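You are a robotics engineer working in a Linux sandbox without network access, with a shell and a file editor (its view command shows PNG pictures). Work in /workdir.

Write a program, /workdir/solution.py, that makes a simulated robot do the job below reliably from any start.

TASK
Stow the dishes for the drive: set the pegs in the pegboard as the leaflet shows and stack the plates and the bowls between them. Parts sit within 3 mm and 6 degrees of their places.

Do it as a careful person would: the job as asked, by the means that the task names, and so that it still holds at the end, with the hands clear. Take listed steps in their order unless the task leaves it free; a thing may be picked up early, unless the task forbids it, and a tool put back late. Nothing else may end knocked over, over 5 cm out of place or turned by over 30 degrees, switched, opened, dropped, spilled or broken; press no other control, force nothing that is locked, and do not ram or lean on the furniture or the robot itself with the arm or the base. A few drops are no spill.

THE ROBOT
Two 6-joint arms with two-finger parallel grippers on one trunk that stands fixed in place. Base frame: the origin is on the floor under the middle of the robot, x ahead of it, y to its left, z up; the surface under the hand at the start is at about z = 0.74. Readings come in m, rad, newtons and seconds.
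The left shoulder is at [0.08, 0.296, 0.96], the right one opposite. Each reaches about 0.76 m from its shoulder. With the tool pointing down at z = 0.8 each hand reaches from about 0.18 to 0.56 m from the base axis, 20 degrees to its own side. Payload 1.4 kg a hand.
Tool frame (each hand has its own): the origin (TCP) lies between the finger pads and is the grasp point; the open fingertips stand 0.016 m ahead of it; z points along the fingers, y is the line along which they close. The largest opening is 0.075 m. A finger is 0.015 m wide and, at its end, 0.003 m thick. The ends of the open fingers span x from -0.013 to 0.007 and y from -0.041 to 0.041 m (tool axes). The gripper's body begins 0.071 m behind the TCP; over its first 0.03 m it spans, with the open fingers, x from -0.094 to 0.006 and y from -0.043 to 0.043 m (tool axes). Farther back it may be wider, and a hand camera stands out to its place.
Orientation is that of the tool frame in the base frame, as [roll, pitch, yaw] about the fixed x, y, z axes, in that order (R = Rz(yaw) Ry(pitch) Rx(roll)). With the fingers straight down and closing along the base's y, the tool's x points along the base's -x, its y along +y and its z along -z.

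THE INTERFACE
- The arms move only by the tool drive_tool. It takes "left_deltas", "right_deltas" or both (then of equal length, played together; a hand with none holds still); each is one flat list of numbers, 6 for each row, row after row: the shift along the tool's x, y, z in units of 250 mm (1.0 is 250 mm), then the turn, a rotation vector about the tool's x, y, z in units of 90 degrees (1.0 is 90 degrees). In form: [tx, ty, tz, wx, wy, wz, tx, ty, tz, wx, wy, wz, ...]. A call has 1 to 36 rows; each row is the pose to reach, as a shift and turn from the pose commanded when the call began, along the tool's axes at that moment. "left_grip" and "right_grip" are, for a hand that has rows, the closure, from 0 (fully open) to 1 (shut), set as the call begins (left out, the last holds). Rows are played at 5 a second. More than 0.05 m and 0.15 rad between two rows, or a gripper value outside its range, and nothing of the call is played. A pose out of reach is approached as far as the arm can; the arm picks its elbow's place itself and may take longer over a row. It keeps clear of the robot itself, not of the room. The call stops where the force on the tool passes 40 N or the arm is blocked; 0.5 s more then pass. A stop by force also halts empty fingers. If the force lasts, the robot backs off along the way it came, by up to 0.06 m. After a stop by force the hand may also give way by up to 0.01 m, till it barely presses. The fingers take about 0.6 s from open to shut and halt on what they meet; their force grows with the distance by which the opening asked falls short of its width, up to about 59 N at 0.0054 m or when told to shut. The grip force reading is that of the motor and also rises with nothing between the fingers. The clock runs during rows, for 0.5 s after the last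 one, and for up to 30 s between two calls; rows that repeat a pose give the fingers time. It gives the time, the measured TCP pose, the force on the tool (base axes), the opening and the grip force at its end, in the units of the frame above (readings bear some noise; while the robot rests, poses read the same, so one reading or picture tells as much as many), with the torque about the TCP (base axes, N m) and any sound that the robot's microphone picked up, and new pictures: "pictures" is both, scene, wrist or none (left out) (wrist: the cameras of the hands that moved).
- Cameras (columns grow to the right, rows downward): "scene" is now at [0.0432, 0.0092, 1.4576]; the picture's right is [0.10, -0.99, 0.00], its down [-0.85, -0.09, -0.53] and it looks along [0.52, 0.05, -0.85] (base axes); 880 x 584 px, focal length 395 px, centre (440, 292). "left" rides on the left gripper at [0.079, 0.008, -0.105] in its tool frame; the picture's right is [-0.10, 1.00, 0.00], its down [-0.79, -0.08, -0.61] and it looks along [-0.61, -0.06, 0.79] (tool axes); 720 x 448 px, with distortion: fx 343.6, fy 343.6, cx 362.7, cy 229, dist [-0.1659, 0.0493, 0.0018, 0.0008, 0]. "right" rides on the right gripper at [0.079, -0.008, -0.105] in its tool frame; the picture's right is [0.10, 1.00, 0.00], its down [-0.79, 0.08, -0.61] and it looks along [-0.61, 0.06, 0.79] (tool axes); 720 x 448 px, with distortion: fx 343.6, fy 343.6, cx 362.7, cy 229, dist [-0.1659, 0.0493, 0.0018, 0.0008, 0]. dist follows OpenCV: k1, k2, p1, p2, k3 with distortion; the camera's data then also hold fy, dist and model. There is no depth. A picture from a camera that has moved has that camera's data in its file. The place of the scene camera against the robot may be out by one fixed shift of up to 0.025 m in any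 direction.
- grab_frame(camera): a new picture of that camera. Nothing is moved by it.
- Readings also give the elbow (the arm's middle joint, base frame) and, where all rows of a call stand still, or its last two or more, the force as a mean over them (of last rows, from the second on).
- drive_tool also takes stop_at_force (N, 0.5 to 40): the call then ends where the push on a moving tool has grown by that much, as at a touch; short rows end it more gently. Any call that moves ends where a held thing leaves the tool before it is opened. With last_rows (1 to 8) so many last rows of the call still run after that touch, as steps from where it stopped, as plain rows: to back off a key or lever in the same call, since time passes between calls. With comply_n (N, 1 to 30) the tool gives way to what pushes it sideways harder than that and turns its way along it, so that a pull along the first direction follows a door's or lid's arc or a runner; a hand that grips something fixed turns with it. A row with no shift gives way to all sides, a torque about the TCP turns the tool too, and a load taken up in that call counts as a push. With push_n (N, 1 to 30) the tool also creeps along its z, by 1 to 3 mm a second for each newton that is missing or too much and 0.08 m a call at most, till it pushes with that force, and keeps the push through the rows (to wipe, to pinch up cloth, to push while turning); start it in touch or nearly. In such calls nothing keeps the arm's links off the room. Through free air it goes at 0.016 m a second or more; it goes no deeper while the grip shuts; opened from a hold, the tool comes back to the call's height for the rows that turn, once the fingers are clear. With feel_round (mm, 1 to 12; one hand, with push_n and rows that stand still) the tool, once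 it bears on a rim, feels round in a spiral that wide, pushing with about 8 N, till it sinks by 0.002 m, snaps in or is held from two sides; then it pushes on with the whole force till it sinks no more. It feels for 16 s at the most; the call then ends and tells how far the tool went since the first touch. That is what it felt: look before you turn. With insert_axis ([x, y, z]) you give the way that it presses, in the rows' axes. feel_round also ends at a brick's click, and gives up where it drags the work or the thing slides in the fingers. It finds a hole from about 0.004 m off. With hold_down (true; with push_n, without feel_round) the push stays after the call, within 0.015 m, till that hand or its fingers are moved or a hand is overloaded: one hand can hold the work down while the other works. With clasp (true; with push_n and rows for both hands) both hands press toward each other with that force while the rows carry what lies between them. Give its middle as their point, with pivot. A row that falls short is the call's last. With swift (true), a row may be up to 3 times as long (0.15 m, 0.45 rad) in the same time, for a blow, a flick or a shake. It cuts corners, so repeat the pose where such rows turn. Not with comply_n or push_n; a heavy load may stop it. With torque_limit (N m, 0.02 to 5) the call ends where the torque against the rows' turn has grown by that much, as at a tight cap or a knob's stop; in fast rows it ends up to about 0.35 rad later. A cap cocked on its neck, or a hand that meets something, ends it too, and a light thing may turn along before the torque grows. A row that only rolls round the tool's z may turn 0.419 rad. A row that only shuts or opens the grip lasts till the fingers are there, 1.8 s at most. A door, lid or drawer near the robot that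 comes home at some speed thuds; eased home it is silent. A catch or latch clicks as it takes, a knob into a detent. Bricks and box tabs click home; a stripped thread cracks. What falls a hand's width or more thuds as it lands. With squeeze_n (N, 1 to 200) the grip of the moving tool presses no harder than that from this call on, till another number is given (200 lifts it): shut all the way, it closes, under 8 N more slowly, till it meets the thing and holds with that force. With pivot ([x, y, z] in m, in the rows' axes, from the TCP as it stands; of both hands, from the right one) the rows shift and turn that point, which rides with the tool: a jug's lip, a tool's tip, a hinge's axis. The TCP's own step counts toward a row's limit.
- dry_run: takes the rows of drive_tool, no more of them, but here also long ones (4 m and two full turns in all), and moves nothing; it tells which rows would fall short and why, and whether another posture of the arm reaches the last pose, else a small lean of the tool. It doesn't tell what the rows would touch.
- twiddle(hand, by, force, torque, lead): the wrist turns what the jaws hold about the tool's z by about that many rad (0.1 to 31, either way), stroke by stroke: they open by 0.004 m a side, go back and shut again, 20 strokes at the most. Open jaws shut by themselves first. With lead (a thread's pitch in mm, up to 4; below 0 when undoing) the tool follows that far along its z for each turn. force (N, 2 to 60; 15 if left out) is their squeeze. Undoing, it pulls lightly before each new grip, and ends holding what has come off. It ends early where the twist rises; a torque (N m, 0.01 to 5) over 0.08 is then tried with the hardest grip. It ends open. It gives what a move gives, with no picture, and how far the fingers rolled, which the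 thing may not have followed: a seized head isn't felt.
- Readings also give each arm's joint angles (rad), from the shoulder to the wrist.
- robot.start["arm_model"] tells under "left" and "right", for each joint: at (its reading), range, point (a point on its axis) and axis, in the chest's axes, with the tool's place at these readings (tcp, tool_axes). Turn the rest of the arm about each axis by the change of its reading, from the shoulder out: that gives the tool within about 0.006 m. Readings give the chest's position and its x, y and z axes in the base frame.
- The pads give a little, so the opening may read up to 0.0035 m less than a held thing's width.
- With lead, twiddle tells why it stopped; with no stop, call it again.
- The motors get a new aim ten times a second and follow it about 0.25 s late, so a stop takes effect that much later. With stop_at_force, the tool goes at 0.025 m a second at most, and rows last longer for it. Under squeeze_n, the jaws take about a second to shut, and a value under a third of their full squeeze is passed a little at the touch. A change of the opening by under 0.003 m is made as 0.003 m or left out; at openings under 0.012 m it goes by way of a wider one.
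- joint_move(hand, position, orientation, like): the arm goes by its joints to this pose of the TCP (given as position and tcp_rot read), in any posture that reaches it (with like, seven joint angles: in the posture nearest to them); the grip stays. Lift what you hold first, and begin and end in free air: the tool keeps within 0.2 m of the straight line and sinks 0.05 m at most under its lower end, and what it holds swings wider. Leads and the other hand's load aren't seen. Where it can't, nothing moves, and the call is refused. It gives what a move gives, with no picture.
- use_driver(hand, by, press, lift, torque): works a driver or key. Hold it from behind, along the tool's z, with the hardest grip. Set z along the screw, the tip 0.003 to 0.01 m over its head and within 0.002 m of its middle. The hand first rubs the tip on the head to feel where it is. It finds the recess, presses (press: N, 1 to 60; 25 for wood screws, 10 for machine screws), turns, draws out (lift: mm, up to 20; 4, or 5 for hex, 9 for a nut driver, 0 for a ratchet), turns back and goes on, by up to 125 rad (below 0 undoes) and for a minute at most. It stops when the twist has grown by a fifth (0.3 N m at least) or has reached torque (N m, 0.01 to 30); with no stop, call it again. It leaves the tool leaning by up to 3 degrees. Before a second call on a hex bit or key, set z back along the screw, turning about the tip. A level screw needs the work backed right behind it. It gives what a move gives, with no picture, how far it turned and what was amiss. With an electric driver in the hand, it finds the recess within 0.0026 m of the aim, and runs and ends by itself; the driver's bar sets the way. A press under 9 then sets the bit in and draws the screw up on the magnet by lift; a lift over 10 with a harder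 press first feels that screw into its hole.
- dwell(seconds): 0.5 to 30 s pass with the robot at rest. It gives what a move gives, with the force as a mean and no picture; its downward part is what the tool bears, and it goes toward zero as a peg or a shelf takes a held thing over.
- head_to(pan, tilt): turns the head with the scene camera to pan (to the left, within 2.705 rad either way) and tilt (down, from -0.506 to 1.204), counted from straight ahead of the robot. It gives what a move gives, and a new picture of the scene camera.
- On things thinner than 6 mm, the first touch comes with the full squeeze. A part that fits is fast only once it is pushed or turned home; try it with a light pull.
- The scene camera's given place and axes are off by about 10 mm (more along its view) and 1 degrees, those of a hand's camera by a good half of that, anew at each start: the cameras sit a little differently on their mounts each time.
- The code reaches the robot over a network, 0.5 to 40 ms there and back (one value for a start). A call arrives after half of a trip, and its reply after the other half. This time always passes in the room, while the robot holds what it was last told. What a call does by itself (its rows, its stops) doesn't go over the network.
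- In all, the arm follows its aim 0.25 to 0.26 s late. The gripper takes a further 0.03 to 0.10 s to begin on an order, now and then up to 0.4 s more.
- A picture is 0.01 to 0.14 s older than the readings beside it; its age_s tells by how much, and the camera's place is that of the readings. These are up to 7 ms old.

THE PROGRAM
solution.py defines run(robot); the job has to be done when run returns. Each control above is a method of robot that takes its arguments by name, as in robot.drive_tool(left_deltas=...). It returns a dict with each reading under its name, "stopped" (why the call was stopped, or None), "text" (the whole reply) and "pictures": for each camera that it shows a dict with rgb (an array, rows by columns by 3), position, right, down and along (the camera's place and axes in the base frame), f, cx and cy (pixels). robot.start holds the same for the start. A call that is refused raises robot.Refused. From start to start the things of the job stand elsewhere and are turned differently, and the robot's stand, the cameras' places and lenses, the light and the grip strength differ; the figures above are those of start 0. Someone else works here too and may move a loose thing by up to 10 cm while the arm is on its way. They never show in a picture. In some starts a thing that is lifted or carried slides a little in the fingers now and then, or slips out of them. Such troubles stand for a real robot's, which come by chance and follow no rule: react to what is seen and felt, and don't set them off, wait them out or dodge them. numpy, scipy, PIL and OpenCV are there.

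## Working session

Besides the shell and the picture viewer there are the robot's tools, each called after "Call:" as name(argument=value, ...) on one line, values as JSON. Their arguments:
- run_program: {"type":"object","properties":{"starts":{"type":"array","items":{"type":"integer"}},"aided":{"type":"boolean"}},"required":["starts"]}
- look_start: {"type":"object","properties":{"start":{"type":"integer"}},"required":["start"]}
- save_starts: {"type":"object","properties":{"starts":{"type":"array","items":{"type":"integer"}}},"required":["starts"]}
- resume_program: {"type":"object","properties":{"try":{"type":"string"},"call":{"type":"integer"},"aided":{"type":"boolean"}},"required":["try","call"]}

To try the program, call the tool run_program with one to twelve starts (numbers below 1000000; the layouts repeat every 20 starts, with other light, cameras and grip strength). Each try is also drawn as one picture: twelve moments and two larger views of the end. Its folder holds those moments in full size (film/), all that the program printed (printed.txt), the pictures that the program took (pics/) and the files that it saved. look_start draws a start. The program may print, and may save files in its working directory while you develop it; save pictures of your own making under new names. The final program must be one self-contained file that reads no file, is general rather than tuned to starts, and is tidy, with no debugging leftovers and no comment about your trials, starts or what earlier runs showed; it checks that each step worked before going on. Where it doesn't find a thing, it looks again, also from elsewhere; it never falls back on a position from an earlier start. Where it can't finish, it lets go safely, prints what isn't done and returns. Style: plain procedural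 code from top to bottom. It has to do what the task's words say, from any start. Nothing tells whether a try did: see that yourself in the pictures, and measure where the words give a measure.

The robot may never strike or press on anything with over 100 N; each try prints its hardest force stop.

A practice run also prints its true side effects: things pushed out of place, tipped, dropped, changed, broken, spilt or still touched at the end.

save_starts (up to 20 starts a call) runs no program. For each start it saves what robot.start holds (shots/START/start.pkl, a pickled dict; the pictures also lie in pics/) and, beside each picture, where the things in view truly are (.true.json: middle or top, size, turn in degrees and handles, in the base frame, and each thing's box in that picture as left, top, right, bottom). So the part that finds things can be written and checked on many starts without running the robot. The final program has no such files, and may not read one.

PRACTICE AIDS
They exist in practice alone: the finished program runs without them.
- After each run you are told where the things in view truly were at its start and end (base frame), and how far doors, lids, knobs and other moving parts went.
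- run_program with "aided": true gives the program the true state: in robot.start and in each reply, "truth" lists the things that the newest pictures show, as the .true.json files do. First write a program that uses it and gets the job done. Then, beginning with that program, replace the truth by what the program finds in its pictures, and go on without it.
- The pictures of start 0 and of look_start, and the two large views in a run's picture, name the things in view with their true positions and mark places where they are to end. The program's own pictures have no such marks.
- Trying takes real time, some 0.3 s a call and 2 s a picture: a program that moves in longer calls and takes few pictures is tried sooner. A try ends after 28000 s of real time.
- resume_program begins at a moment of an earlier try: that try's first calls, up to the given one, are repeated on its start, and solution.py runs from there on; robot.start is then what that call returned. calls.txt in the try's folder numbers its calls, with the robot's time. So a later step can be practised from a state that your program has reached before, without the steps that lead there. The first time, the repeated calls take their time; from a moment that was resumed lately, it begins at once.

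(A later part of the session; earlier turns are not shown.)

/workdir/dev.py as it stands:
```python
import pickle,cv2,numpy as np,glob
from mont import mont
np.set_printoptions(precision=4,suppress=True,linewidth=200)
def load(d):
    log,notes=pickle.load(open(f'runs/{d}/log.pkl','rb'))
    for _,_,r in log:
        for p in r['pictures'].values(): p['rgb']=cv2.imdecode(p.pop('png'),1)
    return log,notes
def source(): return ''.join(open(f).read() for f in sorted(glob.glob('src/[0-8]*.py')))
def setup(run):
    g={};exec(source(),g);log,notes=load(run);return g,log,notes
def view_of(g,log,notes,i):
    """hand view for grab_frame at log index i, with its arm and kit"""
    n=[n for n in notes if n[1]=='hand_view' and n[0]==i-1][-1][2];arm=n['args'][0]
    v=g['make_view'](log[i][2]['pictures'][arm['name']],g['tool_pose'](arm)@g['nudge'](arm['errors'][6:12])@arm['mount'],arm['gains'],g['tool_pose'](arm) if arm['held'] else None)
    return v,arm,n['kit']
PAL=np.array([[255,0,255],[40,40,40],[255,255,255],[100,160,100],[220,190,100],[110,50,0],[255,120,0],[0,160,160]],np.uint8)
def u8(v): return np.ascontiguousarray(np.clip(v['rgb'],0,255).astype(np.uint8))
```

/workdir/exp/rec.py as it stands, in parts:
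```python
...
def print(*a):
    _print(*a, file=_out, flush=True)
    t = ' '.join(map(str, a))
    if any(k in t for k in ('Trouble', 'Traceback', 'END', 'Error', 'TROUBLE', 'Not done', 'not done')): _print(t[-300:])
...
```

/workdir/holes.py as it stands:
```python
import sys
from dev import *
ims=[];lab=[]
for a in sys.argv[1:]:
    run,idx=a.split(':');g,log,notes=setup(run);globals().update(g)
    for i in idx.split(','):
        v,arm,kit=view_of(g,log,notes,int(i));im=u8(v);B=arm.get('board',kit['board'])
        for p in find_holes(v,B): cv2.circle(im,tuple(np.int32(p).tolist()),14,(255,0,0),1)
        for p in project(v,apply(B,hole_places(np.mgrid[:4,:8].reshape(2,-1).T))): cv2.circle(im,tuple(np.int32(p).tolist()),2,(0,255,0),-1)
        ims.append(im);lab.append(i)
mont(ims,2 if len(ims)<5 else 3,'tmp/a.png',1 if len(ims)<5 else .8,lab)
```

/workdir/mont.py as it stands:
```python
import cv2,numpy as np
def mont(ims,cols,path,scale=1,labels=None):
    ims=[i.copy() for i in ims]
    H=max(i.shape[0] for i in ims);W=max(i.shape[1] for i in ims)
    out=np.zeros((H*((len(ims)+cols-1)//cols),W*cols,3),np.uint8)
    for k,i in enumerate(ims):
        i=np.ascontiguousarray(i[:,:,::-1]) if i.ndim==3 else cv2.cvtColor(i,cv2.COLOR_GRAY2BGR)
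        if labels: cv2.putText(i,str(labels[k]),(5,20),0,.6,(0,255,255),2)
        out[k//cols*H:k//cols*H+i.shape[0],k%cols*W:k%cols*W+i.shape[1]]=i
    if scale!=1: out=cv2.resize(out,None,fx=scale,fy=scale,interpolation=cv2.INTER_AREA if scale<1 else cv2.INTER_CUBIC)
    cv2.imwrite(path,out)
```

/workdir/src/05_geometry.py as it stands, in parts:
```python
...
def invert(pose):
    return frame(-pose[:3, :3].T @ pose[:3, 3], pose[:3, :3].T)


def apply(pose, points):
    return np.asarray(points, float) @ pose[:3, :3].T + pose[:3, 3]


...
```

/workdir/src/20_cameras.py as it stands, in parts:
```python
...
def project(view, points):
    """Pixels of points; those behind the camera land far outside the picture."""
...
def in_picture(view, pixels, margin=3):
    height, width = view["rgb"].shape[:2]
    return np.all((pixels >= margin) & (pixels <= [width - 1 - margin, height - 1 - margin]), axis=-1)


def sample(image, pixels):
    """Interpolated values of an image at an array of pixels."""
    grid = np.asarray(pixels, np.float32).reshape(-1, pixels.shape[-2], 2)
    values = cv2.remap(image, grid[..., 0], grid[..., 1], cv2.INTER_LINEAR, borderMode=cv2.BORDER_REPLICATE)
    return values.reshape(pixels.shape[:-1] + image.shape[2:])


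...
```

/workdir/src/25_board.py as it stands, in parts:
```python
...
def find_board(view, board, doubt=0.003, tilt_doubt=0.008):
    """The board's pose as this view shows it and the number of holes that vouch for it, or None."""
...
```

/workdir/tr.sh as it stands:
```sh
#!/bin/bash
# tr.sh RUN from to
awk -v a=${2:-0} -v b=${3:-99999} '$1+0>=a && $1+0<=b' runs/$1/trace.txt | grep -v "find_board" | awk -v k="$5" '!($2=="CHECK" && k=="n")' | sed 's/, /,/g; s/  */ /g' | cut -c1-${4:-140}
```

View /workdir/start0/pics/000_scene.png

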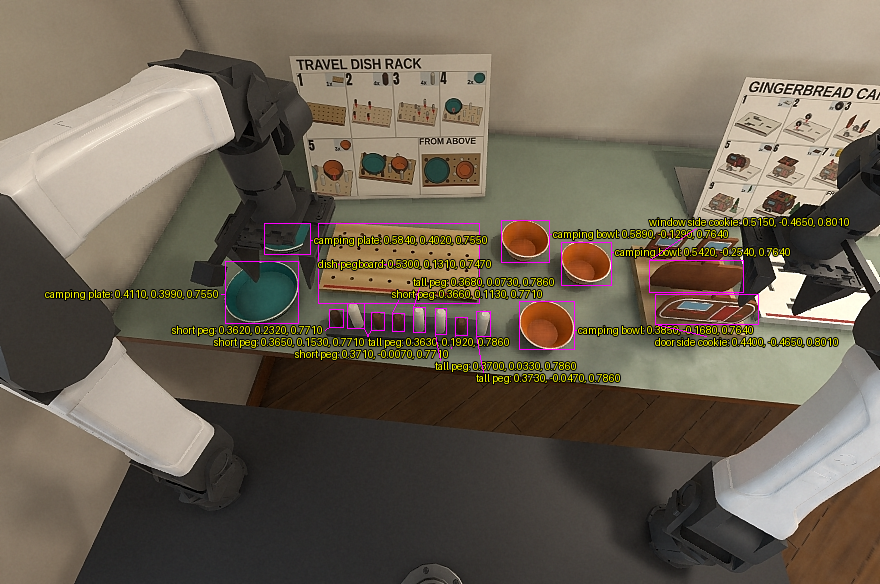

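```bash
cd /workdir && ./tr.sh 017_start13 289 420 170
```

```text
289 set_fingers (31.6,0.0)
291 CHECK [1.1,-1.0,-1.4] [-0.4,0.2] 0.78
291 transfer ======== plate t=376 real=564
291 plan ('left',1.8,[501.2,369.8,770.5],[464.9,160.4,784.3],-8.6)
294 find_upright [[-0.7,2.8,0.2]]
295 settle ([0.3,0.5],-1.2)
295 settle ([0.3,0.5],-1.2)
297 set_fingers (1.7,51.3)
301 CHECK [1.3,-2.2,6.1] [0.6,-5.5] 0.62
301 track_board ([-1.5,-0.1,0.6],[-0.1,0.1,0.1])
301 sight ('off',([1.4,2.1],-4.6),'thing',[-0.1,-3.2,4.6],'axis',[-4.7,-2.3],'hold',[2.1,63.4,34.0],0.62)
302 settle ([-0.2,1.0],-1.2)
304 settle ([-0.1,0.8],-1.2)
305 CHECK [1.8,-1.5,5.7] [0.2,-5.9] 0.61
305 track_board ([2.3,1.7,0.7],[-0.1,0.1,0.1])
305 sight ('off',([1.0,3.1],-0.2),'thing',[-0.9,-3.2,0.2],'axis',[-1.2,0.1],'hold',[1.6,63.8,34.8],0.61)
305 settle ([1.0,3.1],-0.2)
308 settle ([-0.0,-0.9],-2.5)
309 CHECK [1.5,-1.7,5.9] [0.3,-5.8] 0.62
309 track_board ([0.1,0.0,0.1],[-0.1,0.0,-0.0])
309 sight ('off',([0.4,-1.1],-2.7),'thing',[0.3,0.5,2.7],'axis',[-1.7,-0.8],'hold',[1.9,63.7,34.4],0.62)
310 CHECK [1.5,-1.8,5.9] [0.3,-5.8] 0.61
310 track_board ([0.0,-0.1,-0.0],[-0.1,-0.0,-0.0])
310 sight ('off',([5.1,-4.7],-18.7),'thing',[0.2,0.5,18.7],'axis',[-1.7,-0.9],'hold',[1.9,63.7,34.4],0.61)
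310 settle ([5.1,-4.7],-18.7)
312 settle ([0.6,-1.3],1.6)
312 settle ([0.6,-1.3],1.6)
316 settle ([-0.2,-0.1],1.0)
317 CHECK [1.5,-1.8,5.9] [0.4,-5.7] 0.62
317 track_board ([-1.0,0.4,-0.0],[-0.0,-0.0,0.1])
317 sight ('off',([-1.4,0.4],1.0),'thing',[1.1,-0.1,-1.0],'axis',[-0.5,-1.4],'hold',[1.9,63.6,34.4],0.62)
318 CHECK [1.5,-1.8,5.9] [0.4,-5.7] 0.63
318 track_board ([0.0,0.1,0.1],[-0.0,0.0,0.0])
318 sight ('off',([3.7,-3.5],-14.8),'thing',[1.1,-0.3,14.8],'axis',[-0.5,-1.4],'hold',[1.9,63.6,34.5],0.63)
318 settle ([3.7,-3.5],-12.8)
319 settle ([0.4,-1.1],-1.7)
319 settle ([0.5,-1.1],-3.7)
322 settle ([-0.1,-0.6],-3.9)
323 CHECK [1.5,-2.2,6.0] [0.6,-5.5] 0.67
323 track_board ([0.9,1.4,-0.4],[0.1,0.1,1.6])
323 sight ('off',([-0.8,0.7],-4.4),'thing',[2.3,-2.0,4.4],'axis',[0.0,-1.6],'hold',[1.9,63.4,34.1],0.67)
325 lower (783.0,'off',2.1,[464.2,163.3,785.1])
325 let_go [464.2,163.3,785.1]
327 set_fingers (15.6,0.1)
329 track_board None
329 CHECK [1.6,-1.9,-0.1] [-0.8,-0.3] 0.7
329 transfer ======== plate t=423 real=641
329 plan ('left',2.4,[313.5,375.3,770.6],[464.9,160.4,794.8],-8.6)
332 find_upright [[-0.3,1.9,0.2]]
333 settle ([-0.8,-0.5],-0.7)
333 settle ([-0.8,-0.5],-0.7)
335 set_fingers (2.2,51.2)
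339 CHECK [0.3,-0.1,6.3] [0.4,-5.2] 0.61
339 track_board None
339 sight ('off',([6.1,-4.6],-1.6),'thing',[-5.7,4.2,1.6],'axis',[-3.5,-3.2],'hold',[2.9,63.6,33.8],0.61)
340 settle ([1.6,3.3],-1.7)
343 settle ([-0.5,0.3],-5.0)
344 CHECK [0.2,-0.3,6.4] [0.4,-5.2] 0.59
344 track_board ([0.6,1.1,0.1],[-0.1,0.0,0.2])
344 sight ('off',([0.1,1.6],-5.1),'thing',[1.3,-2.6,5.1],'axis',[-1.1,-0.7],'hold',[2.9,63.5,33.7],0.59)
345 CHECK [0.3,-0.3,6.4] [0.4,-5.2] 0.59
345 track_board ([-0.2,0.3,0.1],[-0.1,0.0,0.1])
345 sight ('off',([3.2,-0.6],-17.6),'thing',[1.5,-3.1,17.6],'axis',[-1.1,-0.8],'hold',[2.9,63.5,33.7],0.59)
345 settle ([3.2,-0.6],-17.6)
347 settle ([0.4,-0.4],1.7)
347 settle ([0.4,-0.4],1.7)
351 settle ([0.6,-1.0],1.8)
352 CHECK [0.6,0.2,6.1] [0.3,-5.5] 0.63
352 track_board None
352 sight ('off',([-0.0,-0.8],2.1),'thing',[-0.6,1.3,-2.1],'axis',[0.1,-2.5],'hold',[2.6,63.7,34.2],0.63)
353 CHECK [1.0,0.5,5.8] [0.1,-5.7] 0.62
353 track_board None
353 sight ('off',([3.3,-3.4],-10.0),'thing',[-0.2,1.0,10.0],'axis',[-0.1,-2.5],'hold',[2.3,63.9,34.7],0.62)
353 settle ([3.3,-3.4],-8.0)
357 settle ([-2.2,0.4],-2.4)
357 settle ([-2.1,0.4],-4.4)
359 settle ([-0.4,-0.8],-2.7)
360 CHECK [0.5,0.2,6.1] [0.3,-5.4] 0.62
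360 track_board None
360 sight ('off',([0.1,-1.2],-3.1),'thing',[0.8,0.5,3.1],'axis',[0.3,-2.4],'hold',[2.7,63.7,34.2],0.62)
360 settle ([0.1,-1.2],-3.1)
363 settle ([-0.0,0.9],-2.6)
364 CHECK [0.5,0.1,6.1] [0.3,-5.4] 0.64
364 track_board None
364 sight ('off',([0.0,0.9],-2.6),'thing',[0.8,-1.6,2.6],'axis',[0.4,-2.0],'hold',[2.7,63.7,34.2],0.64)
365 lower (797.7,'off',-0.2,[464.5,162.0,797.5])
365 let_go [464.5,162.0,797.5]
367 set_fingers (16.2,0.1)
369 track_board None
369 CHECK [0.4,-0.8,-0.7] [-0.6,-0.3] 0.72
369 transfer ======== bowl t=473 real=716
369 plan ('left',1.2,[333.1,-178.7,788.0],[461.4,0.5,801.8],-9.1)
372 find_upright [[-3.4,-2.7,2.8]]
373 settle ([-2.0,-0.9],-1.1)
377 settle ([0.2,-0.1],-0.5)
379 set_fingers (2.4,51.3)
383 CHECK [1.0,0.9,0.9] [-0.0,0.9] 0.66
383 track_board ([-0.2,-1.3,0.6],[-0.3,0.0,-0.1])
383 sight ('off',([-1.0,-1.4],1.5),'thing',[0.6,1.6,-1.5],'axis',[0.3,0.7],'hold',[-0.2,-44.8,24.2],0.66)
384 CHECK [1.0,0.9,0.9] [0.0,0.9] 0.68
384 track_board ([0.1,-0.0,-0.0],[-0.0,0.0,-0.0])
384 sight ('off',([4.0,-3.7],-20.5),'thing',[0.6,1.5,20.5],'axis',[0.3,0.7],'hold',[-0.2,-44.8,24.1],0.68)
384 settle ([4.0,-3.7],-20.5)
387 settle ([2.6,1.0],-1.0)
387 settle ([2.6,1.0],-1.0)
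389 settle ([-0.3,-0.1],0.7)
390 CHECK [0.9,0.8,0.9] [0.0,0.8] 0.68
390 track_board ([-0.7,-0.4,0.4],[-0.0,-0.1,-0.2])
390 sight ('off',([-1.3,-0.4],1.1),'thing',[1.1,0.5,-1.1],'axis',[1.4,0.2],'hold',[-0.1,-44.9,24.1],0.68)
391 CHECK [0.9,0.7,0.9] [-0.0,0.8] 0.68
391 track_board ([0.0,0.0,-0.0],[-0.0,0.0,-0.0])
391 sight ('off',([4.5,-2.9],-20.9),'thing',[1.1,0.4,20.9],'axis',[1.3,0.1],'hold',[-0.1,-45.0,24.2],0.68)
391 settle ([4.5,-2.9],-18.9)
393 settle ([-0.4,-0.3],1.7)
393 settle ([-0.3,-0.3],-0.3)
394 settle ([-0.5,-0.3],-0.7)
395 CHECK [0.9,1.3,1.2] [0.3,1.1] 0.63
395 track_board ([0.0,-0.4,-0.1],[-0.1,-0.1,0.3])
395 sight ('off',([-0.3,-1.2],-1.0),'thing',[0.5,1.1,1.0],'axis',[2.7,0.1],'hold',[-0.2,-44.6,23.7],0.63)
395 settle ([-0.3,-1.2],-1.0)
399 settle ([1.0,0.1],-2.3)
400 CHECK [1.0,1.4,1.1] [0.4,1.2] 0.65
400 track_board ([0.2,0.2,0.0],[-0.1,-0.2,-0.0])
400 sight ('off',([0.9,0.2],-2.1),'thing',[-0.2,-0.5,2.1],'axis',[3.2,0.6],'hold',[-0.3,-44.4,23.7],0.65)
402 lower (801.4,'off',2.7,[459.6,-1.7,804.1])
402 let_go [459.6,-1.7,804.1]
404 set_fingers (16.2,0.0)
406 track_board ([1.9,2.1,1.3],[-0.0,-0.3,0.1])
406 CHECK [-8.9,-4.7,2.0] [6.1,1.2] 0.79
```

```bash
cd /workdir && python3 holes.py 017_start13:301,323,329,364,383,400
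```

```text
(no output)
```

View /workdir/tmp/a.png

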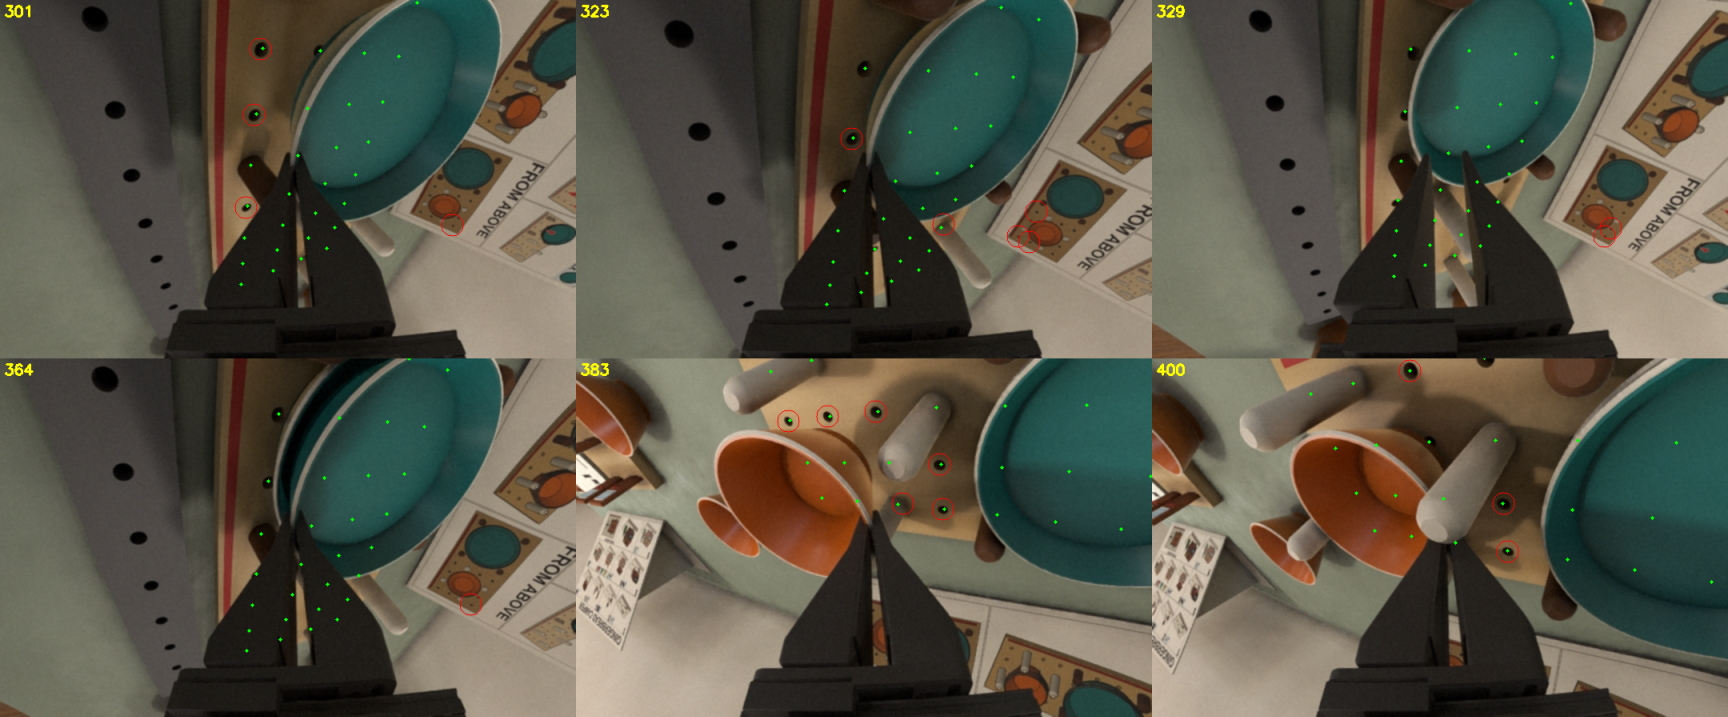

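```bash
cd /workdir && cat > e1.py <<'EOF'
import sys,pickle,numpy as np
for run in sys.argv[1:]:
    log,notes=pickle.load(open(f'runs/{run}/log.pkl','rb'))
    st=[n[0] for n in notes if n[1] in('set_peg','stack_dish')];en=[n[0] for n in notes if n[1]=='transfer'][1:]+[len(log)]
    o=[]
    for a,b in zip(st,en):
        hv=[n for n in notes if n[1]=='hand_view' and a<=n[0]<b]
        if not hv: continue
        arm=hv[min(1,len(hv)-1)][2]['args'][0]
        o.append('%s e%.2f s%.2f n%d'%(arm['name'][0],arm['q'][2],arm['q'][1],len(hv)))
    print(run,' | '.join(o))
EOF
python3 e1.py 016_start0 016_start13 016_start15 016_start7 017_start1 017_start13 017_start16 017_start7; python3 calls.py 017_start1 left 45 75 | cut -c1-200; cat calls.py
```

```text
016_start0 l e1.39 s0.79 n7 | l e1.37 s0.82 n5 | l e1.56 s0.72 n5 | l e1.51 s0.74 n4 | l e0.90 s1.04 n59
016_start13 l e1.79 s0.62 n4 | l e1.46 s0.77 n13
016_start15 l e1.29 s0.86 n6 | l e1.04 s0.99 n8 | l e2.26 s0.29 n7
016_start7 l e1.50 s0.75 n5 | l e1.36 s0.83 n7 | l e1.55 s0.72 n7 | l e1.55 s0.72 n5 | l e0.90 s1.01 n11 | l e0.91 s1.02 n127
017_start1 l e1.14 s0.96 n4 | l e0.73 s1.15 n7
017_start13 l e1.78 s0.61 n5 | l e1.44 s0.79 n4 | l e1.94 s0.48 n5 | l e1.69 s0.63 n4 | l e1.31 s0.82 n5 | l e0.95 s0.99 n4 | l e1.44 s0.72 n5 | l e1.49 s0.68 n19 | l e2.18 s0.34 n8 | l e2.16 s0.33 n8 | l e1.31 s0.79 n7
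017_start16 l e1.22 s0.93 n5 | l e1.07 s1.04 n5 | l e1.50 s0.74 n6 | r e1.55 s0.73 n6 | r e1.06 s0.95 n4 | r e1.18 s0.87 n4 | r e1.21 s0.85 n6 | r e1.65 s0.59 n6 | r e1.26 s0.86 n7 | l e1.54 s0.72 n7
017_start7 l e1.51 s0.78 n6 | l e1.38 s0.84 n4 | l e1.56 s0.70 n4 | l e1.54 s0.70 n5 | l e0.95 s1.00 n4 | l e0.92 s1.01 n11 | l e1.31 s0.78 n4 | l e1.45 s0.70 n5 | l e2.11 s0.39 n7
45 4 last [-4.  -0.2  6.1] [ 0.1 -1.6 -0. ] None p [0.6095, 0.0984, 0.8013] F [-12.6, 5.5, 4.1] q [0.349, 0.998, 0.0, 1.141, 0.379, 1.574, 0.044] 0.0185 76.2 
46 grab_frame
47 2 last [-7.5 -0.2 -9.6] [ 0.  -0.5 -0. ] None p [0.6098, 0.0982, 0.8021] F [-7.5, 3.7, 1.1] q [0.349, 0.997, 0.0, 1.14, 0.38, 1.574, 0.044] 0.0185 77.2 
48 4 last [-0.3 -0.  -0.4] [ 0. -0. -0.] 0.5733333333333333 p [0.6098, 0.0982, 0.8021] F [-9.8, 4.2, 1.2] q [0.349, 0.997, 0.0, 1.14, 0.38, 1.574, 0.044] 0.0318 78.8 
49 10 last [-44.5  -1.5 -53.4] [ 0.1 -2.8 -0. ] None p [0.6087, 0.0995, 0.8388] F [-2.0, 1.0, -4.8] q [0.349, 0.937, 0.0, 1.101, 0.473, 1.576, 0.042] 0.0318 81.3 
50 grab_frame
51 13 last [ 160.7  -96.9 -140.7] [20.8 -4.1 29.9] 0.6 p [0.3846, 0.075, 0.8718] F [6.3, -2.8, 0.4] q [0.552, 0.166, 0.0, 2.215, 0.08, 1.36, -0.305] 0.0318 85.0 
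52 5 last [28.3 -5.4 24.4] [ 1.3  2.3 -0.4] None p [0.3807, 0.0747, 0.8472] F [1.2, 1.2, 2.6] q [0.553, 0.22, 0.0, 2.264, -0.014, 1.353, -0.311] 0.0318 86.6 
53 grab_frame
54 10 last [28.1 -0.4 33. ] [-1.4  0.1 -1.4] None p [0.3801, 0.0708, 0.8052] F [0.6, 0.7, 4.0] q [0.564, 0.347, 0.0, 2.32, -0.204, 1.358, -0.298] 0.0318 89.2 
55 3 last [-6.   3.5 -1.8] [-0.7 -0.4  0.4] None p [0.3805, 0.0717, 0.8057] F [-0.9, 0.6, 1.2] q [0.562, 0.346, 0.0, 2.32, -0.202, 1.361, -0.3] 0.0318 90.3 
56 3 last [ 0.3  1.4 -0.5] [-0.5  0.2  0.1] None p [0.3815, 0.0731, 0.8055] F [-1.8, 1.8, 0.6] q [0.564, 0.346, 0.0, 2.32, -0.202, 1.372, -0.3] 0.0318 91.4 
57 2 last [-0.4 -1.3  0.1] [ 0.5 -0.1  0. ] None p [0.3814, 0.0728, 0.8055] F [2.2, 0.0, 1.7] q [0.564, 0.346, 0.0, 2.32, -0.202, 1.37, -0.3] 0.0318 92.3 
58 4 last [-0.1 -0.2  0. ] [ 0.1 -0.   0. ] 1.0 p [0.3819, 0.0724, 0.8058] F [1.3, 0.7, 1.6] q [0.564, 0.346, 0.0, 2.32, -0.206, 1.37, -0.3] 0.0185 93.7 
59 5 last [-29.7   4.2 -23.5] [-0.6 -2.   0.4] None p [0.3822, 0.0729, 0.8264] F [0.4, 1.7, -5.4] q [0.562, 0.279, 0.0, 2.302, -0.127, 1.37, -0.302] 0.0185 95.2 
60 17 last [-173.1  124.9  112.9] [-15.3   1.9 -22.8] None p [0.6101, -0.0263, 0.8938] F [-13.3, 8.4, -2.5] q [0.541, 1.129, 0.0, 0.571, 0.698, 1.609, 0.063] 0.0185 99.1 
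61 9 last [26.3  3.8 42.5] [-0.  -2.4 -0.5] None p [0.6154, -0.0287, 0.8475] F [1.3, -1.4, 3.2] q [0.539, 1.121, 0.0, 0.791, 0.457, 1.611, 0.072] 0.0185 101.4 
62 grab_frame
63 7 last [ 7.3 -3.9  0.4] [1.3 2.1 1.4] None p [0.6099, -0.0263, 0.8354] F [-15.5, 8.5, -0.6] q [0.539, 1.145, 0.0, 0.768, 0.496, 1.606, 0.068] 0.0185 103.5 
64 3 last [-15.8   0.1  -4.5] [-1.5 -2.9 -0.3] None p [0.6143, -0.0283, 0.839] F [2.3, -1.9, 1.4] q [0.541, 1.148, 0.0, 0.757, 0.483, 1.611, 0.068] 0.0185 104.7 
65 3 last [ 6.   1.3 -2.8] [-0.5  1.8  0.1] None p [0.6139, -0.0267, 0.8385] F [-1.0, 0.5, -0.1] q [0.543, 1.148, 0.0, 0.757, 0.487, 1.625, 0.07] 0.0185 105.8 
66 3 last [ 1.7 -6.  -0.5] [1.8 0.4 0. ] None p [0.6091, -0.0254, 0.8358] F [-11.5, 6.2, -1.4] q [0.543, 1.145, 0.0, 0.764, 0.506, 1.616, 0.068] 0.0185 106.9 
67 3 last [-10.8   0.6   1.7] [-0.3 -2.6 -0.1] None p [0.6156, -0.0295, 0.8478] F [-1.9, 2.5, 1.3] q [0.543, 1.145, 0.0, 0.733, 0.503, 1.62, 0.07] 0.0185 108.1 
68 grab_frame
69 6 last [24.2  1.2  9.7] [-0.5  4.   0.2] None p [0.6131, -0.0284, 0.8349] F [-5.1, 2.5, 1.1] q [0.543, 1.164, 0.0, 0.737, 0.503, 1.618, 0.07] 0.0185 110.0 
70 4 last [11.6  0.5  5.2] [-0.1  1.8  0.1] None p [0.6088, -0.0263, 0.8219] F [-7.8, 4.7, 1.4] q [0.543, 1.183, 0.0, 0.733, 0.515, 1.616, 0.07] 0.0185 111.3 
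71 5 last [-40.9  -1.4 -31.5] [ 0.4 -5.1 -0.3] None p [0.609, -0.026, 0.8273] F [5.1, -2.0, -3.3] q [0.545, 1.178, 0.0, 0.726, 0.527, 1.62, 0.068] 0.0185 112.8 
72 3 last [ 0.2 -0.6  5.6] [ 0.  -0.6 -0. ] None p [0.6116, -0.0273, 0.8319] F [-2.5, 2.3, -3.0] q [0.543, 1.175, 0.0, 0.719, 0.524, 1.62, 0.068] 0.0185 114.0 
73 3 last [ 1.1 -1.7 -1.7] [0.6 0.6 0. ] None p [0.6133, -0.0284, 0.8359] F [-6.4, 3.9, -2.4] q [0.543, 1.171, 0.0, 0.714, 0.52, 1.616, 0.068] 0.0185 115.1 
74 3 last [ 3.1  1.3 -1.5] [-0.4  0.9  0. ] None p [0.6128, -0.0283, 0.8359] F [2.6, -1.7, -2.5] q [0.543, 1.175, 0.0, 0.709, 0.527, 1.616, 0.068] 0.0185 116.2 
75 3 last [-10.2  -0.6   0.5] [ 0.1 -2.2 -0.1] None p [0.6141, -0.0285, 0.8399] F [0.7, -0.7, -1.1] q [0.543, 1.171, 0.0, 0.7, 0.531, 1.618, 0.068] 0.0185 117.3 
import sys
from dev import *
g,log,notes=setup(sys.argv[1]);h=sys.argv[2]
for i in range(int(sys.argv[3]),int(sys.argv[4])+1):
    n,kw,r=log[i]
    if n!='drive_tool':print(i,n);continue
    d=np.array(kw.get(h+'_deltas',[0]*6)).reshape(-1,6)
    print(i,len(d),'last',np.round(d[-1,:3]*250,1),np.round(d[-1,3:]*90,1),kw.get(h+'_grip'),'p',r[h+'_position'],'F',r[h+'_force'],'q',r[h+'_joint angles'],r[h+'_gripper_width'],r['time_s'],(r['stopped'] or '')[:30])
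```

```bash
cd /workdir && cat > s1.py <<'EOF'
from dev import *
ims=[]
for run in ('017_start13','017_start7'):
    g,log,notes=setup(run);globals().update(g)
    idx=[n[0]+1 for n in notes if n[1]=='hand_view']
    for i in idx[:10]:
        v,arm,kit=view_of(g,log,notes,i)
        B,c=find_board(v,kit['board'],.03,.05)
        if B is None or c<12: continue
        xs=np.arange(-.1,-.07,.0001)
        for y in (-.1,0,.1):
            P=np.stack(np.broadcast_arrays(xs[:,None],np.linspace(y-.01,y+.01,20)[None],0),-1)
            px=project(v,apply(B,P))
            if not in_picture(v,px).all(): continue
            c3=sample(v['rgb'],px).mean(1)**2
            gch=c3[:,1];lo=gch.min();k=gch.argmin();hi=np.median(gch[-30:]);m=(lo+hi)/2
            a=k
            while a>0 and gch[a]<m:a-=1
            b=k
            while b<len(xs)-1 and gch[b]<m:b+=1
            print(run,i,y,'stripe %.1f %.1f'%(1000*xs[a],1000*xs[b]),np.sqrt(c3[k]).round(),np.sqrt(c3[-10]).round(), 'elev %.0f'%np.degrees(np.arctan2((invert(B)@v['pose'])[2,3],-.08-(invert(B)@v['pose'])[0,3])))
        if len(ims)<2:
            P=np.stack(np.broadcast_arrays(np.arange(.1,-.1,-.0003)[:,None],np.arange(.18,-.18,-.0003)[None],0),-1)
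            ims.append(np.uint8(np.clip(sample(v['rgb'],project(v,apply(B,P))),0,255)))
mont(ims[:1],1,'tmp/a.png',1)
EOF
python3 s1.py | head -40
```

```text
<function run at 0x7f16e5c7bb00> 6 -0.1 stripe -86.3 -79.6 [153.  42.  32.] [171. 129.  81.] elev 72
<function run at 0x7f16e5c7bb00> 6 0 stripe -86.0 -79.8 [120.  32.  24.] [125.  93.  58.] elev 72
<function run at 0x7f16e5c7bb00> 6 0.1 stripe -86.1 -79.6 [105.  32.  23.] [121.  90.  55.] elev 72
<function run at 0x7f16e5c7bb00> 10 0 stripe -100.0 -90.0 [26. 25. 19.] [120.  96.  63.] elev 63
<function run at 0x7f16e5c7bb00> 10 0.1 stripe -86.1 -79.6 [105.  32.  26.] [120.  96.  62.] elev 63
<function run at 0x7f16e5c7bb00> 12 -0.1 stripe -86.4 -79.8 [160.  47.  40.] [179. 146.  98.] elev 99
<function run at 0x7f16e5c7bb00> 12 0 stripe -86.1 -79.9 [135.  39.  31.] [138. 111.  73.] elev 99
<function run at 0x7f16e5c7bb00> 12 0.1 stripe -86.1 -79.7 [113.  37.  29.] [126. 101.  65.] elev 99
<function run at 0x7f16e5c7bb00> 14 0 stripe -86.1 -79.8 [125.  37.  31.] [138. 111.  74.] elev 92
<function run at 0x7f16e5c7bb00> 14 0.1 stripe -86.0 -79.8 [141.  46.  36.] [158. 125.  82.] elev 92
<function run at 0x7f16e5c7bb00> 17 -0.1 stripe -100.0 -89.6 [56. 44. 28.] [181. 142.  97.] elev 67
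<function run at 0x7f16e5c7bb00> 17 0 stripe -100.0 -89.7 [52. 41. 25.] [167. 126.  82.] elev 67
<function run at 0x7f16e5c7bb00> 17 0.1 stripe -86.0 -79.6 [147.  46.  38.] [160. 118.  72.] elev 67
<function run at 0x7f16e5c7bb00> 19 0.1 stripe -86.0 -79.7 [132.  40.  33.] [144. 110.  68.] elev 77
<function run at 0x7f16e5c7bb00> 21 -0.1 stripe -100.0 -89.6 [65. 52. 33.] [173. 142.  98.] elev 56
<function run at 0x7f16e5c7bb00> 21 0 stripe -100.0 -89.8 [45. 37. 25.] [157. 124.  80.] elev 56
<function run at 0x7f16e5c7bb00> 23 -0.1 stripe -94.9 -83.8 [30. 27. 23.] [37. 32. 26.] elev 89
<function run at 0x7f16e5c7bb00> 23 0 stripe -86.1 -79.8 [138.  50.  44.] [157. 127.  89.] elev 89
<function run at 0x7f16e5c7bb00> 23 0.1 stripe -85.8 -79.9 [134.  45.  39.] [136. 105.  67.] elev 89
<function run at 0x7f16e5c7bb00> 25 -0.1 stripe -86.2 -79.7 [158.  62.  54.] [178. 146. 102.] elev 84
<function run at 0x7f16e5c7bb00> 25 0 stripe -86.1 -79.7 [153.  59.  51.] [171. 139.  97.] elev 84
<function run at 0x7f16e227c7c0> 6 0 stripe -86.2 -79.6 [109.  30.  22.] [122.  92.  56.] elev 68
<function run at 0x7f16e227c7c0> 6 0.1 stripe -86.2 -79.6 [105.  32.  23.] [120.  90.  54.] elev 68
<function run at 0x7f16e227c7c0> 8 -0.1 stripe -86.1 -79.3 [160.  48.  41.] [177. 144.  96.] elev 57
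<function run at 0x7f16e227c7c0> 8 0 stripe -86.2 -79.5 [127.  36.  30.] [144. 114.  75.] elev 57
<function run at 0x7f16e227c7c0> 8 0.1 stripe -86.2 -79.5 [113.  35.  29.] [126. 100.  65.] elev 57
<function run at 0x7f16e227c7c0> 10 0 stripe -86.1 -79.6 [109.  30.  23.] [119.  95.  62.] elev 65
<function run at 0x7f16e227c7c0> 10 0.1 stripe -86.1 -79.6 [105.  32.  26.] [118.  95.  62.] elev 65
<function run at 0x7f16e227c7c0> 12 -0.1 stripe -86.4 -79.8 [157.  44.  37.] [174. 142.  95.] elev 101
<function run at 0x7f16e227c7c0> 12 0 stripe -86.2 -79.8 [118.  34.  27.] [131. 105.  70.] elev 101
<function run at 0x7f16e227c7c0> 12 0.1 stripe -86.1 -79.8 [108.  35.  28.] [121.  96.  63.] elev 101
<function run at 0x7f16e227c7c0> 14 0 stripe -86.1 -79.8 [109.  30.  25.] [117.  93.  62.] elev 89
<function run at 0x7f16e227c7c0> 14 0.1 stripe -86.1 -79.7 [127.  39.  31.] [145. 114.  74.] elev 89
<function run at 0x7f16e227c7c0> 17 -0.1 stripe -100.0 -89.7 [75. 58. 33.] [218. 169. 109.] elev 63
<function run at 0x7f16e227c7c0> 17 0 stripe -86.1 -79.6 [181.  58.  45.] [196. 148.  89.] elev 63
<function run at 0x7f16e227c7c0> 17 0.1 stripe -86.0 -79.6 [170.  53.  41.] [184. 135.  79.] elev 63
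<function run at 0x7f16e227c7c0> 19 0.1 stripe -86.1 -79.7 [141.  45.  37.] [152. 118.  75.] elev 73
<function run at 0x7f16e227c7c0> 21 -0.1 stripe -100.0 -89.6 [56. 48. 31.] [171. 141.  97.] elev 54
<function run at 0x7f16e227c7c0> 21 0 stripe -86.0 -79.4 [142.  46.  38.] [153. 120.  78.] elev 54
<function run at 0x7f16e227c7c0> 23 -0.1 stripe -71.2 -70.1 [34. 31. 27.] [34. 31. 27.] elev 85
```

```bash
cd /workdir && cat f1.py f2.py; python3 - <<'EOF'
from dev import *
g,log,notes=setup('017_start1')
print(log[63][2]['text'])
EOF
```

```text
import pickle,numpy as np,cv2
from dev import source
exec(source())
im=np.full((600,1200,3),255,np.uint8);CO=[(255,0,0),(0,160,0),(0,0,255),(0,0,0),(200,0,200),(0,180,180),(120,120,255),(128,128,128)]*3;ci=0;A=[[] for _ in range(6)]
class R:pass
for run in ['014_start0','014_start13','016_start0','016_start7','016_start13','016_start15']:
    log,notes=pickle.load(open(f'runs/{run}/log.pkl','rb'));rb=R();rb.start=log[0][2]
    for name in ('left','right'):
        arm=make_arm(rb,name);C=forward(arm,arm['q'])[0];aim=arm['q'].copy();q0=arm['q'].copy();last=[None]*6;E=[[] for _ in range(6)]
        for n,kw,r in log[1:]:
            if name+'_deltas' not in kw: continue
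            d=np.array(kw[name+'_deltas']).reshape(-1,6)[-1];C=C@frame(d[:3]*.25,turn(d[3:]*np.pi/2));read_arm(arm,r);q=arm['q']
            arm['range']=np.array([[-9,9]]*6,float);aim=inverse(arm,C,q,forward)[0];lag=aim-q;dq=q-q0;q0=q
            pose,J=forward(arm,q);w=pose[:3,:3]@[-.04,0,-.12];load=-J[2]-np.cross(J[3:].T,w)[:,2]
            for j in range(6):
                if abs(dq[j])>.003:
                    s=np.sign(dq[j])
                    if last[j] and last[j][0]==-s and np.abs(q-last[j][2]).max()<.25: E[j].append((abs(load[j]),(lag[j]-last[j][1])*s/2))
                    last[j]=(s,lag[j],q)
        for j in range(6):
            A[j]+=E[j]
            for x,y in E[j]: cv2.circle(im,(int(j%3*400+x/[.6,.6,.6,.15,.15,.15][j]*390),int(j//3*300+290-np.clip(y,0,.055)*5000)),2,CO[ci],-1)
        ci+=len(E[1])>8
for j in range(6):
    for y in range(6): cv2.line(im,(j%3*400,j//3*300+290-50*y),(j%3*400+390,j//3*300+290-50*y),(200,200,200))
    X=np.array(A[j]);print(j,len(X),np.round(1000*np.percentile(X[:,1],[10,50,90])),np.round(np.percentile(X[:,0],[10,50,90]),2),np.polyfit(X[:,0],1000*X[:,1],1) if j else '')
cv2.imwrite('tmp/a.png',im)
import pickle,numpy as np,cv2,sys
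from dev import source
exec(source())
class R:pass
log,notes=pickle.load(open(f'runs/{sys.argv[1]}/log.pkl','rb'));rb=R();rb.start=log[0][2];name=sys.argv[2]
arm=make_arm(rb,name);C=forward(arm,arm['q'])[0];q0=arm['q'].copy();a0=q0
for i,(n,kw,r) in enumerate(log):
    if name+'_deltas' not in kw: continue
    d=np.array(kw[name+'_deltas']).reshape(-1,6)[-1];C=C@frame(d[:3]*.25,turn(d[3:]*np.pi/2));read_arm(arm,r);q=arm['q']
    arm['range']=np.array([[-9,9]]*6,float);aim=inverse(arm,C,q,forward)[0];J=forward(arm,q)[1];tau=J.T@np.r_[r[name+'_force'],r[name+'_ft_torque']]
    if int(sys.argv[3])<=i<=int(sys.argv[4]): print(i,'e%.2f'%q[2],'daim',np.int32(np.round(1000*(aim-a0)[1:4])),'dq',np.int32(np.round(1000*(q-q0)[1:4])),'lag',np.int32(np.round(1000*(aim-q)[1:4])),'tau/k',np.int32(np.round(-1000*(tau/STIFFNESS)[1:4])))
    q0=q;a0=aim
time_s: 103.5
left_position: [0.6099, -0.0263, 0.8354]
left_tcp_rot: [-3.115, 0.733, 2.695]
left_force: [-15.5, 8.5, -0.6]
left_mean force: [-15.37, 8.26, 0.2]
left_ft_torque: [-0.03, -0.1, 0.11]
left_gripper_width: 0.0185
left_gripper_force: 58.1
left_joint angles: [0.539, 1.145, 0.0, 0.768, 0.496, 1.606, 0.068]
left_elbow: [0.2832, 0.1659, 1.069]
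right_position: [0.1671, -0.3848, 0.9982]
right_tcp_rot: [-3.136, -0.066, 2.499]
right_force: [2.3, -0.5, 0.2]
right_mean force: [1.07, -0.68, 0.55]
right_ft_torque: [-0.01, -0.05, 0.04]
right_gripper_width: 0.0749
right_gripper_force: 0.1
right_joint angles: [-0.658, -0.286, 0.0, 2.011, 1.484, 1.578, -0.016]
right_elbow: [0.017, -0.2671, 1.2131]
left joints allow a turn about the tool's z of: [2.094, -1.92]
chest position: [-0.0001, -0.0001, 0.9601]
chest axes: [[1.0, 0.0, 0.0], [0.0, 1.0, 0.0], [0.0, 0.0, 1.0]]
head pan, tilt: [-0.066, 1.037]
```

```bash
cd /workdir && python3 f2.py 017_start1 left 36 90; python3 f2.py 017_start13 left 250 275
```

```text
37 e1.14 daim [ 23 -13  -4] dq [ 22   4 -10] lag [ 27  -2 -12] tau/k [  4  -9 -88]
38 e1.14 daim [-14   0  37] dq [-1 -1  6] lag [14 -1 18] tau/k [  1  -2 -12]
39 e1.14 daim [ -1   0 -35] dq [-1  1  0] lag [ 14  -2 -17] tau/k [  -5  -23 -158]
40 e1.14 daim [-1  0 -6] dq [ 1 -1 -9] lag [ 12  -1 -14] tau/k [12  5 -1]
41 e1.14 daim [ 0  0 35] dq [0 0 5] lag [13 -1 17] tau/k [  7   1 -14]
43 e1.14 daim [ 39   0 -11] dq [22  1 -2] lag [31 -2  7] tau/k [ 10  -3 -57]
44 e1.14 daim [10  0 -2] dq [ 8  2 -7] lag [33 -4 13] tau/k [   1  -23 -173]
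45 e1.14 daim [ 12   0 -39] dq [ 7  1 -7] lag [ 38  -5 -20] tau/k [   1  -35 -264]
47 e1.14 daim [-25   1  15] dq [-1 -1  1] lag [14 -3 -5] tau/k [  -8  -26 -165]
48 e1.14 daim [-1  0  1] dq [0 0 0] lag [13 -3 -4] tau/k [ -12  -34 -217]
49 e1.10 daim [-105  -65  121] dq [-59 -38  94] lag [-32 -29  23] tau/k [-36 -27 -87]
51 e2.21 daim [-763 1157 -432] dq [-771 1113 -394] lag [-24  15 -15] tau/k [  8  30 138]
52 e2.26 daim [ 92  42 -89] dq [ 54  49 -94] lag [15  8 -9] tau/k [11 10 26]
54 e2.32 daim [ 129   61 -197] dq [ 127   56 -190] lag [ 16  13 -16] tau/k [18 14 43]
55 e2.32 daim [ -9 -13  11] dq [-2  0  2] lag [ 9  0 -7] tau/k [  3  -2 -14]
56 e2.32 daim [-2  0  2] dq [0 0 0] lag [ 7  0 -5] tau/k [ -2 -10 -44]
57 e2.32 daim [0 0 0] dq [0 0 0] lag [ 7  0 -4] tau/k [10 14 49]
58 e2.32 daim [0 0 0] dq [ 0  0 -4] lag [ 7  0 -1] tau/k [ 8  9 30]
59 e2.30 daim [-99 -41 103] dq [-66 -18  79] lag [-26 -23  23] tau/k [-25 -21 -64]
60 e0.57 daim [  900 -1712   818] dq [  850 -1730   825] lag [24 -5 16] tau/k [ -32  -46 -351]
61 e0.79 daim [  -4  227 -265] dq [  -9  219 -241] lag [29  2 -7] tau/k [26 19 70]
63 e0.77 daim [ 21 -39  54] dq [ 25 -22  39] lag [ 25 -15   7] tau/k [ -31  -53 -365]
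64 e0.76 daim [-16   2 -36] dq [  4 -11 -13] lag [  6  -2 -15] tau/k [14 14 68]
65 e0.76 daim [ 0 -8 39] dq [0 0 5] lag [  6 -10  19] tau/k [ -1  -2 -14]
66 e0.76 daim [0 1 5] dq [-3  6 18] lag [  9 -16   5] tau/k [ -30  -44 -283]
67 e0.73 daim [  0   0 -45] dq [  0 -31  -4] lag [  9  15 -36] tau/k [  5  -3 -51]
69 e0.74 daim [ 45 -29  56] dq [19  3  0] lag [ 35 -18  20] tau/k [  1 -10 -95]
70 e0.73 daim [17 -2 17] dq [20 -3 13] lag [ 32 -17  24] tau/k [  -4  -19 -166]
71 e0.73 daim [-80   2 -12] dq [-6 -8 12] lag [-41  -8   0] tau/k [-17   0  71]
72 e0.72 daim [ 15  -8 -18] dq [-2 -7 -4] lag [-24  -8 -14] tau/k [ -29  -24 -112]
73 e0.71 daim [ 0 -8 17] dq [-3 -4 -3] lag [-20 -12   6] tau/k [ -29  -32 -179]
74 e0.71 daim [ 0 -4 21] dq [ 2 -6  7] lag [-23 -10  20] tau/k [-13  -2  42]
75 e0.70 daim [  0  -6 -32] dq [-3 -8  5] lag [-20  -8 -17] tau/k [-8 -4 -3]
76 e0.69 daim [ 0 -8 -8] dq [ -4  -6 -10] lag [-16 -10 -16] tau/k [ -33  -34 -191]
78 e0.67 daim [ 72 -12  57] dq [ 28 -20  21] lag [28 -2 21] tau/k [21 16 71]
79 e0.65 daim [-79 -14 -14] dq [-14 -22  12] lag [-37   6  -6] tau/k [  6  27 249]
80 e0.66 daim [ 83 -29 -13] dq [ 15   9 -20] lag [ 31 -33   1] tau/k [ -32  -50 -355]
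81 e0.65 daim [-76   1  41] dq [-5 -8 26] lag [-40 -24  17] tau/k [-33 -19 -41]
82 e0.63 daim [16 -4 16] dq [  2 -25  19] lag [-26  -3  14] tau/k [  9  27 237]
83 e0.62 daim [  2 -25 -35] dq [-12 -11 -11] lag [-12 -17  -9] tau/k [ -17  -18 -113]
84 e0.61 daim [  0 -11  38] dq [  4 -11   6] lag [-16 -18  23] tau/k [  6  21 194]
86 e0.58 daim [ 97 -21  35] dq [ 56 -26  47] lag [ 26 -13  11] tau/k [ -26  -43 -336]
87 e0.56 daim [-98   3 -63] dq [-32 -17 -34] lag [-40   6 -17] tau/k [  2  22 232]
88 e0.57 daim [ 96 -26  52] dq [26  7 17] lag [ 29 -27  18] tau/k [  -9  -20 -171]
89 e0.55 daim [-83  11 -17] dq [-17 -19   2] lag [-38   3  -1] tau/k [ -32  -24 -101]
90 e0.53 daim [ 16 -14  47] dq [ -9 -18  48] lag [-13   7  -1] tau/k [ -26  -29 -186]
250 e1.48 daim [ 0  0 32] dq [0 0 1] lag [-20   3  11] tau/k [ -3  14 118]
252 e1.48 daim [ 71  -1 -10] dq [18  1 -2] lag [32  1  3] tau/k [ 22   8 -30]
253 e1.48 daim [12  0 -2] dq [1 0 0] lag [44  1  1] tau/k [ 21  -1 -89]
254 e1.48 daim [11  0  0] dq [0 0 0] lag [55  0  1] tau/k [  27  -11 -175]
255 e1.48 daim [ 23   0 -40] dq [ 4 -4  1] lag [ 74   4 -39] tau/k [  38  -13 -239]
257 e1.48 daim [-126    0   30] dq [-18  -4   4] lag [-34   8 -13] tau/k [ -1  24 168]
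259 e1.48 daim [12 -4 27] dq [0 1 8] lag [-22   4   6] tau/k [-8  1 40]
260 e1.48 daim [  0   0 -34] dq [ 0  0 -2] lag [-22   4 -26] tau/k [-6  4 46]
261 e1.48 daim [ 0  0 -3] dq [  0   0 -15] lag [-22   4 -14] tau/k [  5  24 142]
262 e1.48 daim [ 0  0 43] dq [ 0  0 20] lag [-22   3   9] tau/k [-5  5 60]
264 e1.48 daim [  0   0 -39] dq [ 0 -1 -7] lag [-21   4 -22] tau/k [  4  21 127]
266 e1.48 daim [ 0  0 -3] dq [ 0  0 -7] lag [-21   4 -19] tau/k [-1 14 98]
267 e1.48 daim [ 0  0 34] dq [-1  1  0] lag [-21   3  16] tau/k [ -1  19 142]
268 e1.48 daim [0 0 5] dq [ 0  0 13] lag [-21   4   8] tau/k [-4  5 55]
269 e1.48 daim [  0   0 -40] dq [ 0  0 -5] lag [-21   3 -27] tau/k [-1  8 57]
271 e1.48 daim [70 -2 12] dq [17  1 -5] lag [ 32   1 -10] tau/k [  13   -9 -113]
272 e1.48 daim [12  0  0] dq [ 1  0 -1] lag [43  0 -9] tau/k [  20   -4 -104]
273 e1.48 daim [11  0  0] dq [1 0 0] lag [53  0 -9] tau/k [  20  -18 -207]
274 e1.47 daim [ 23  -1 -35] dq [ 4 -5  1] lag [ 71   4 -45] tau/k [  41   -9 -225]
```

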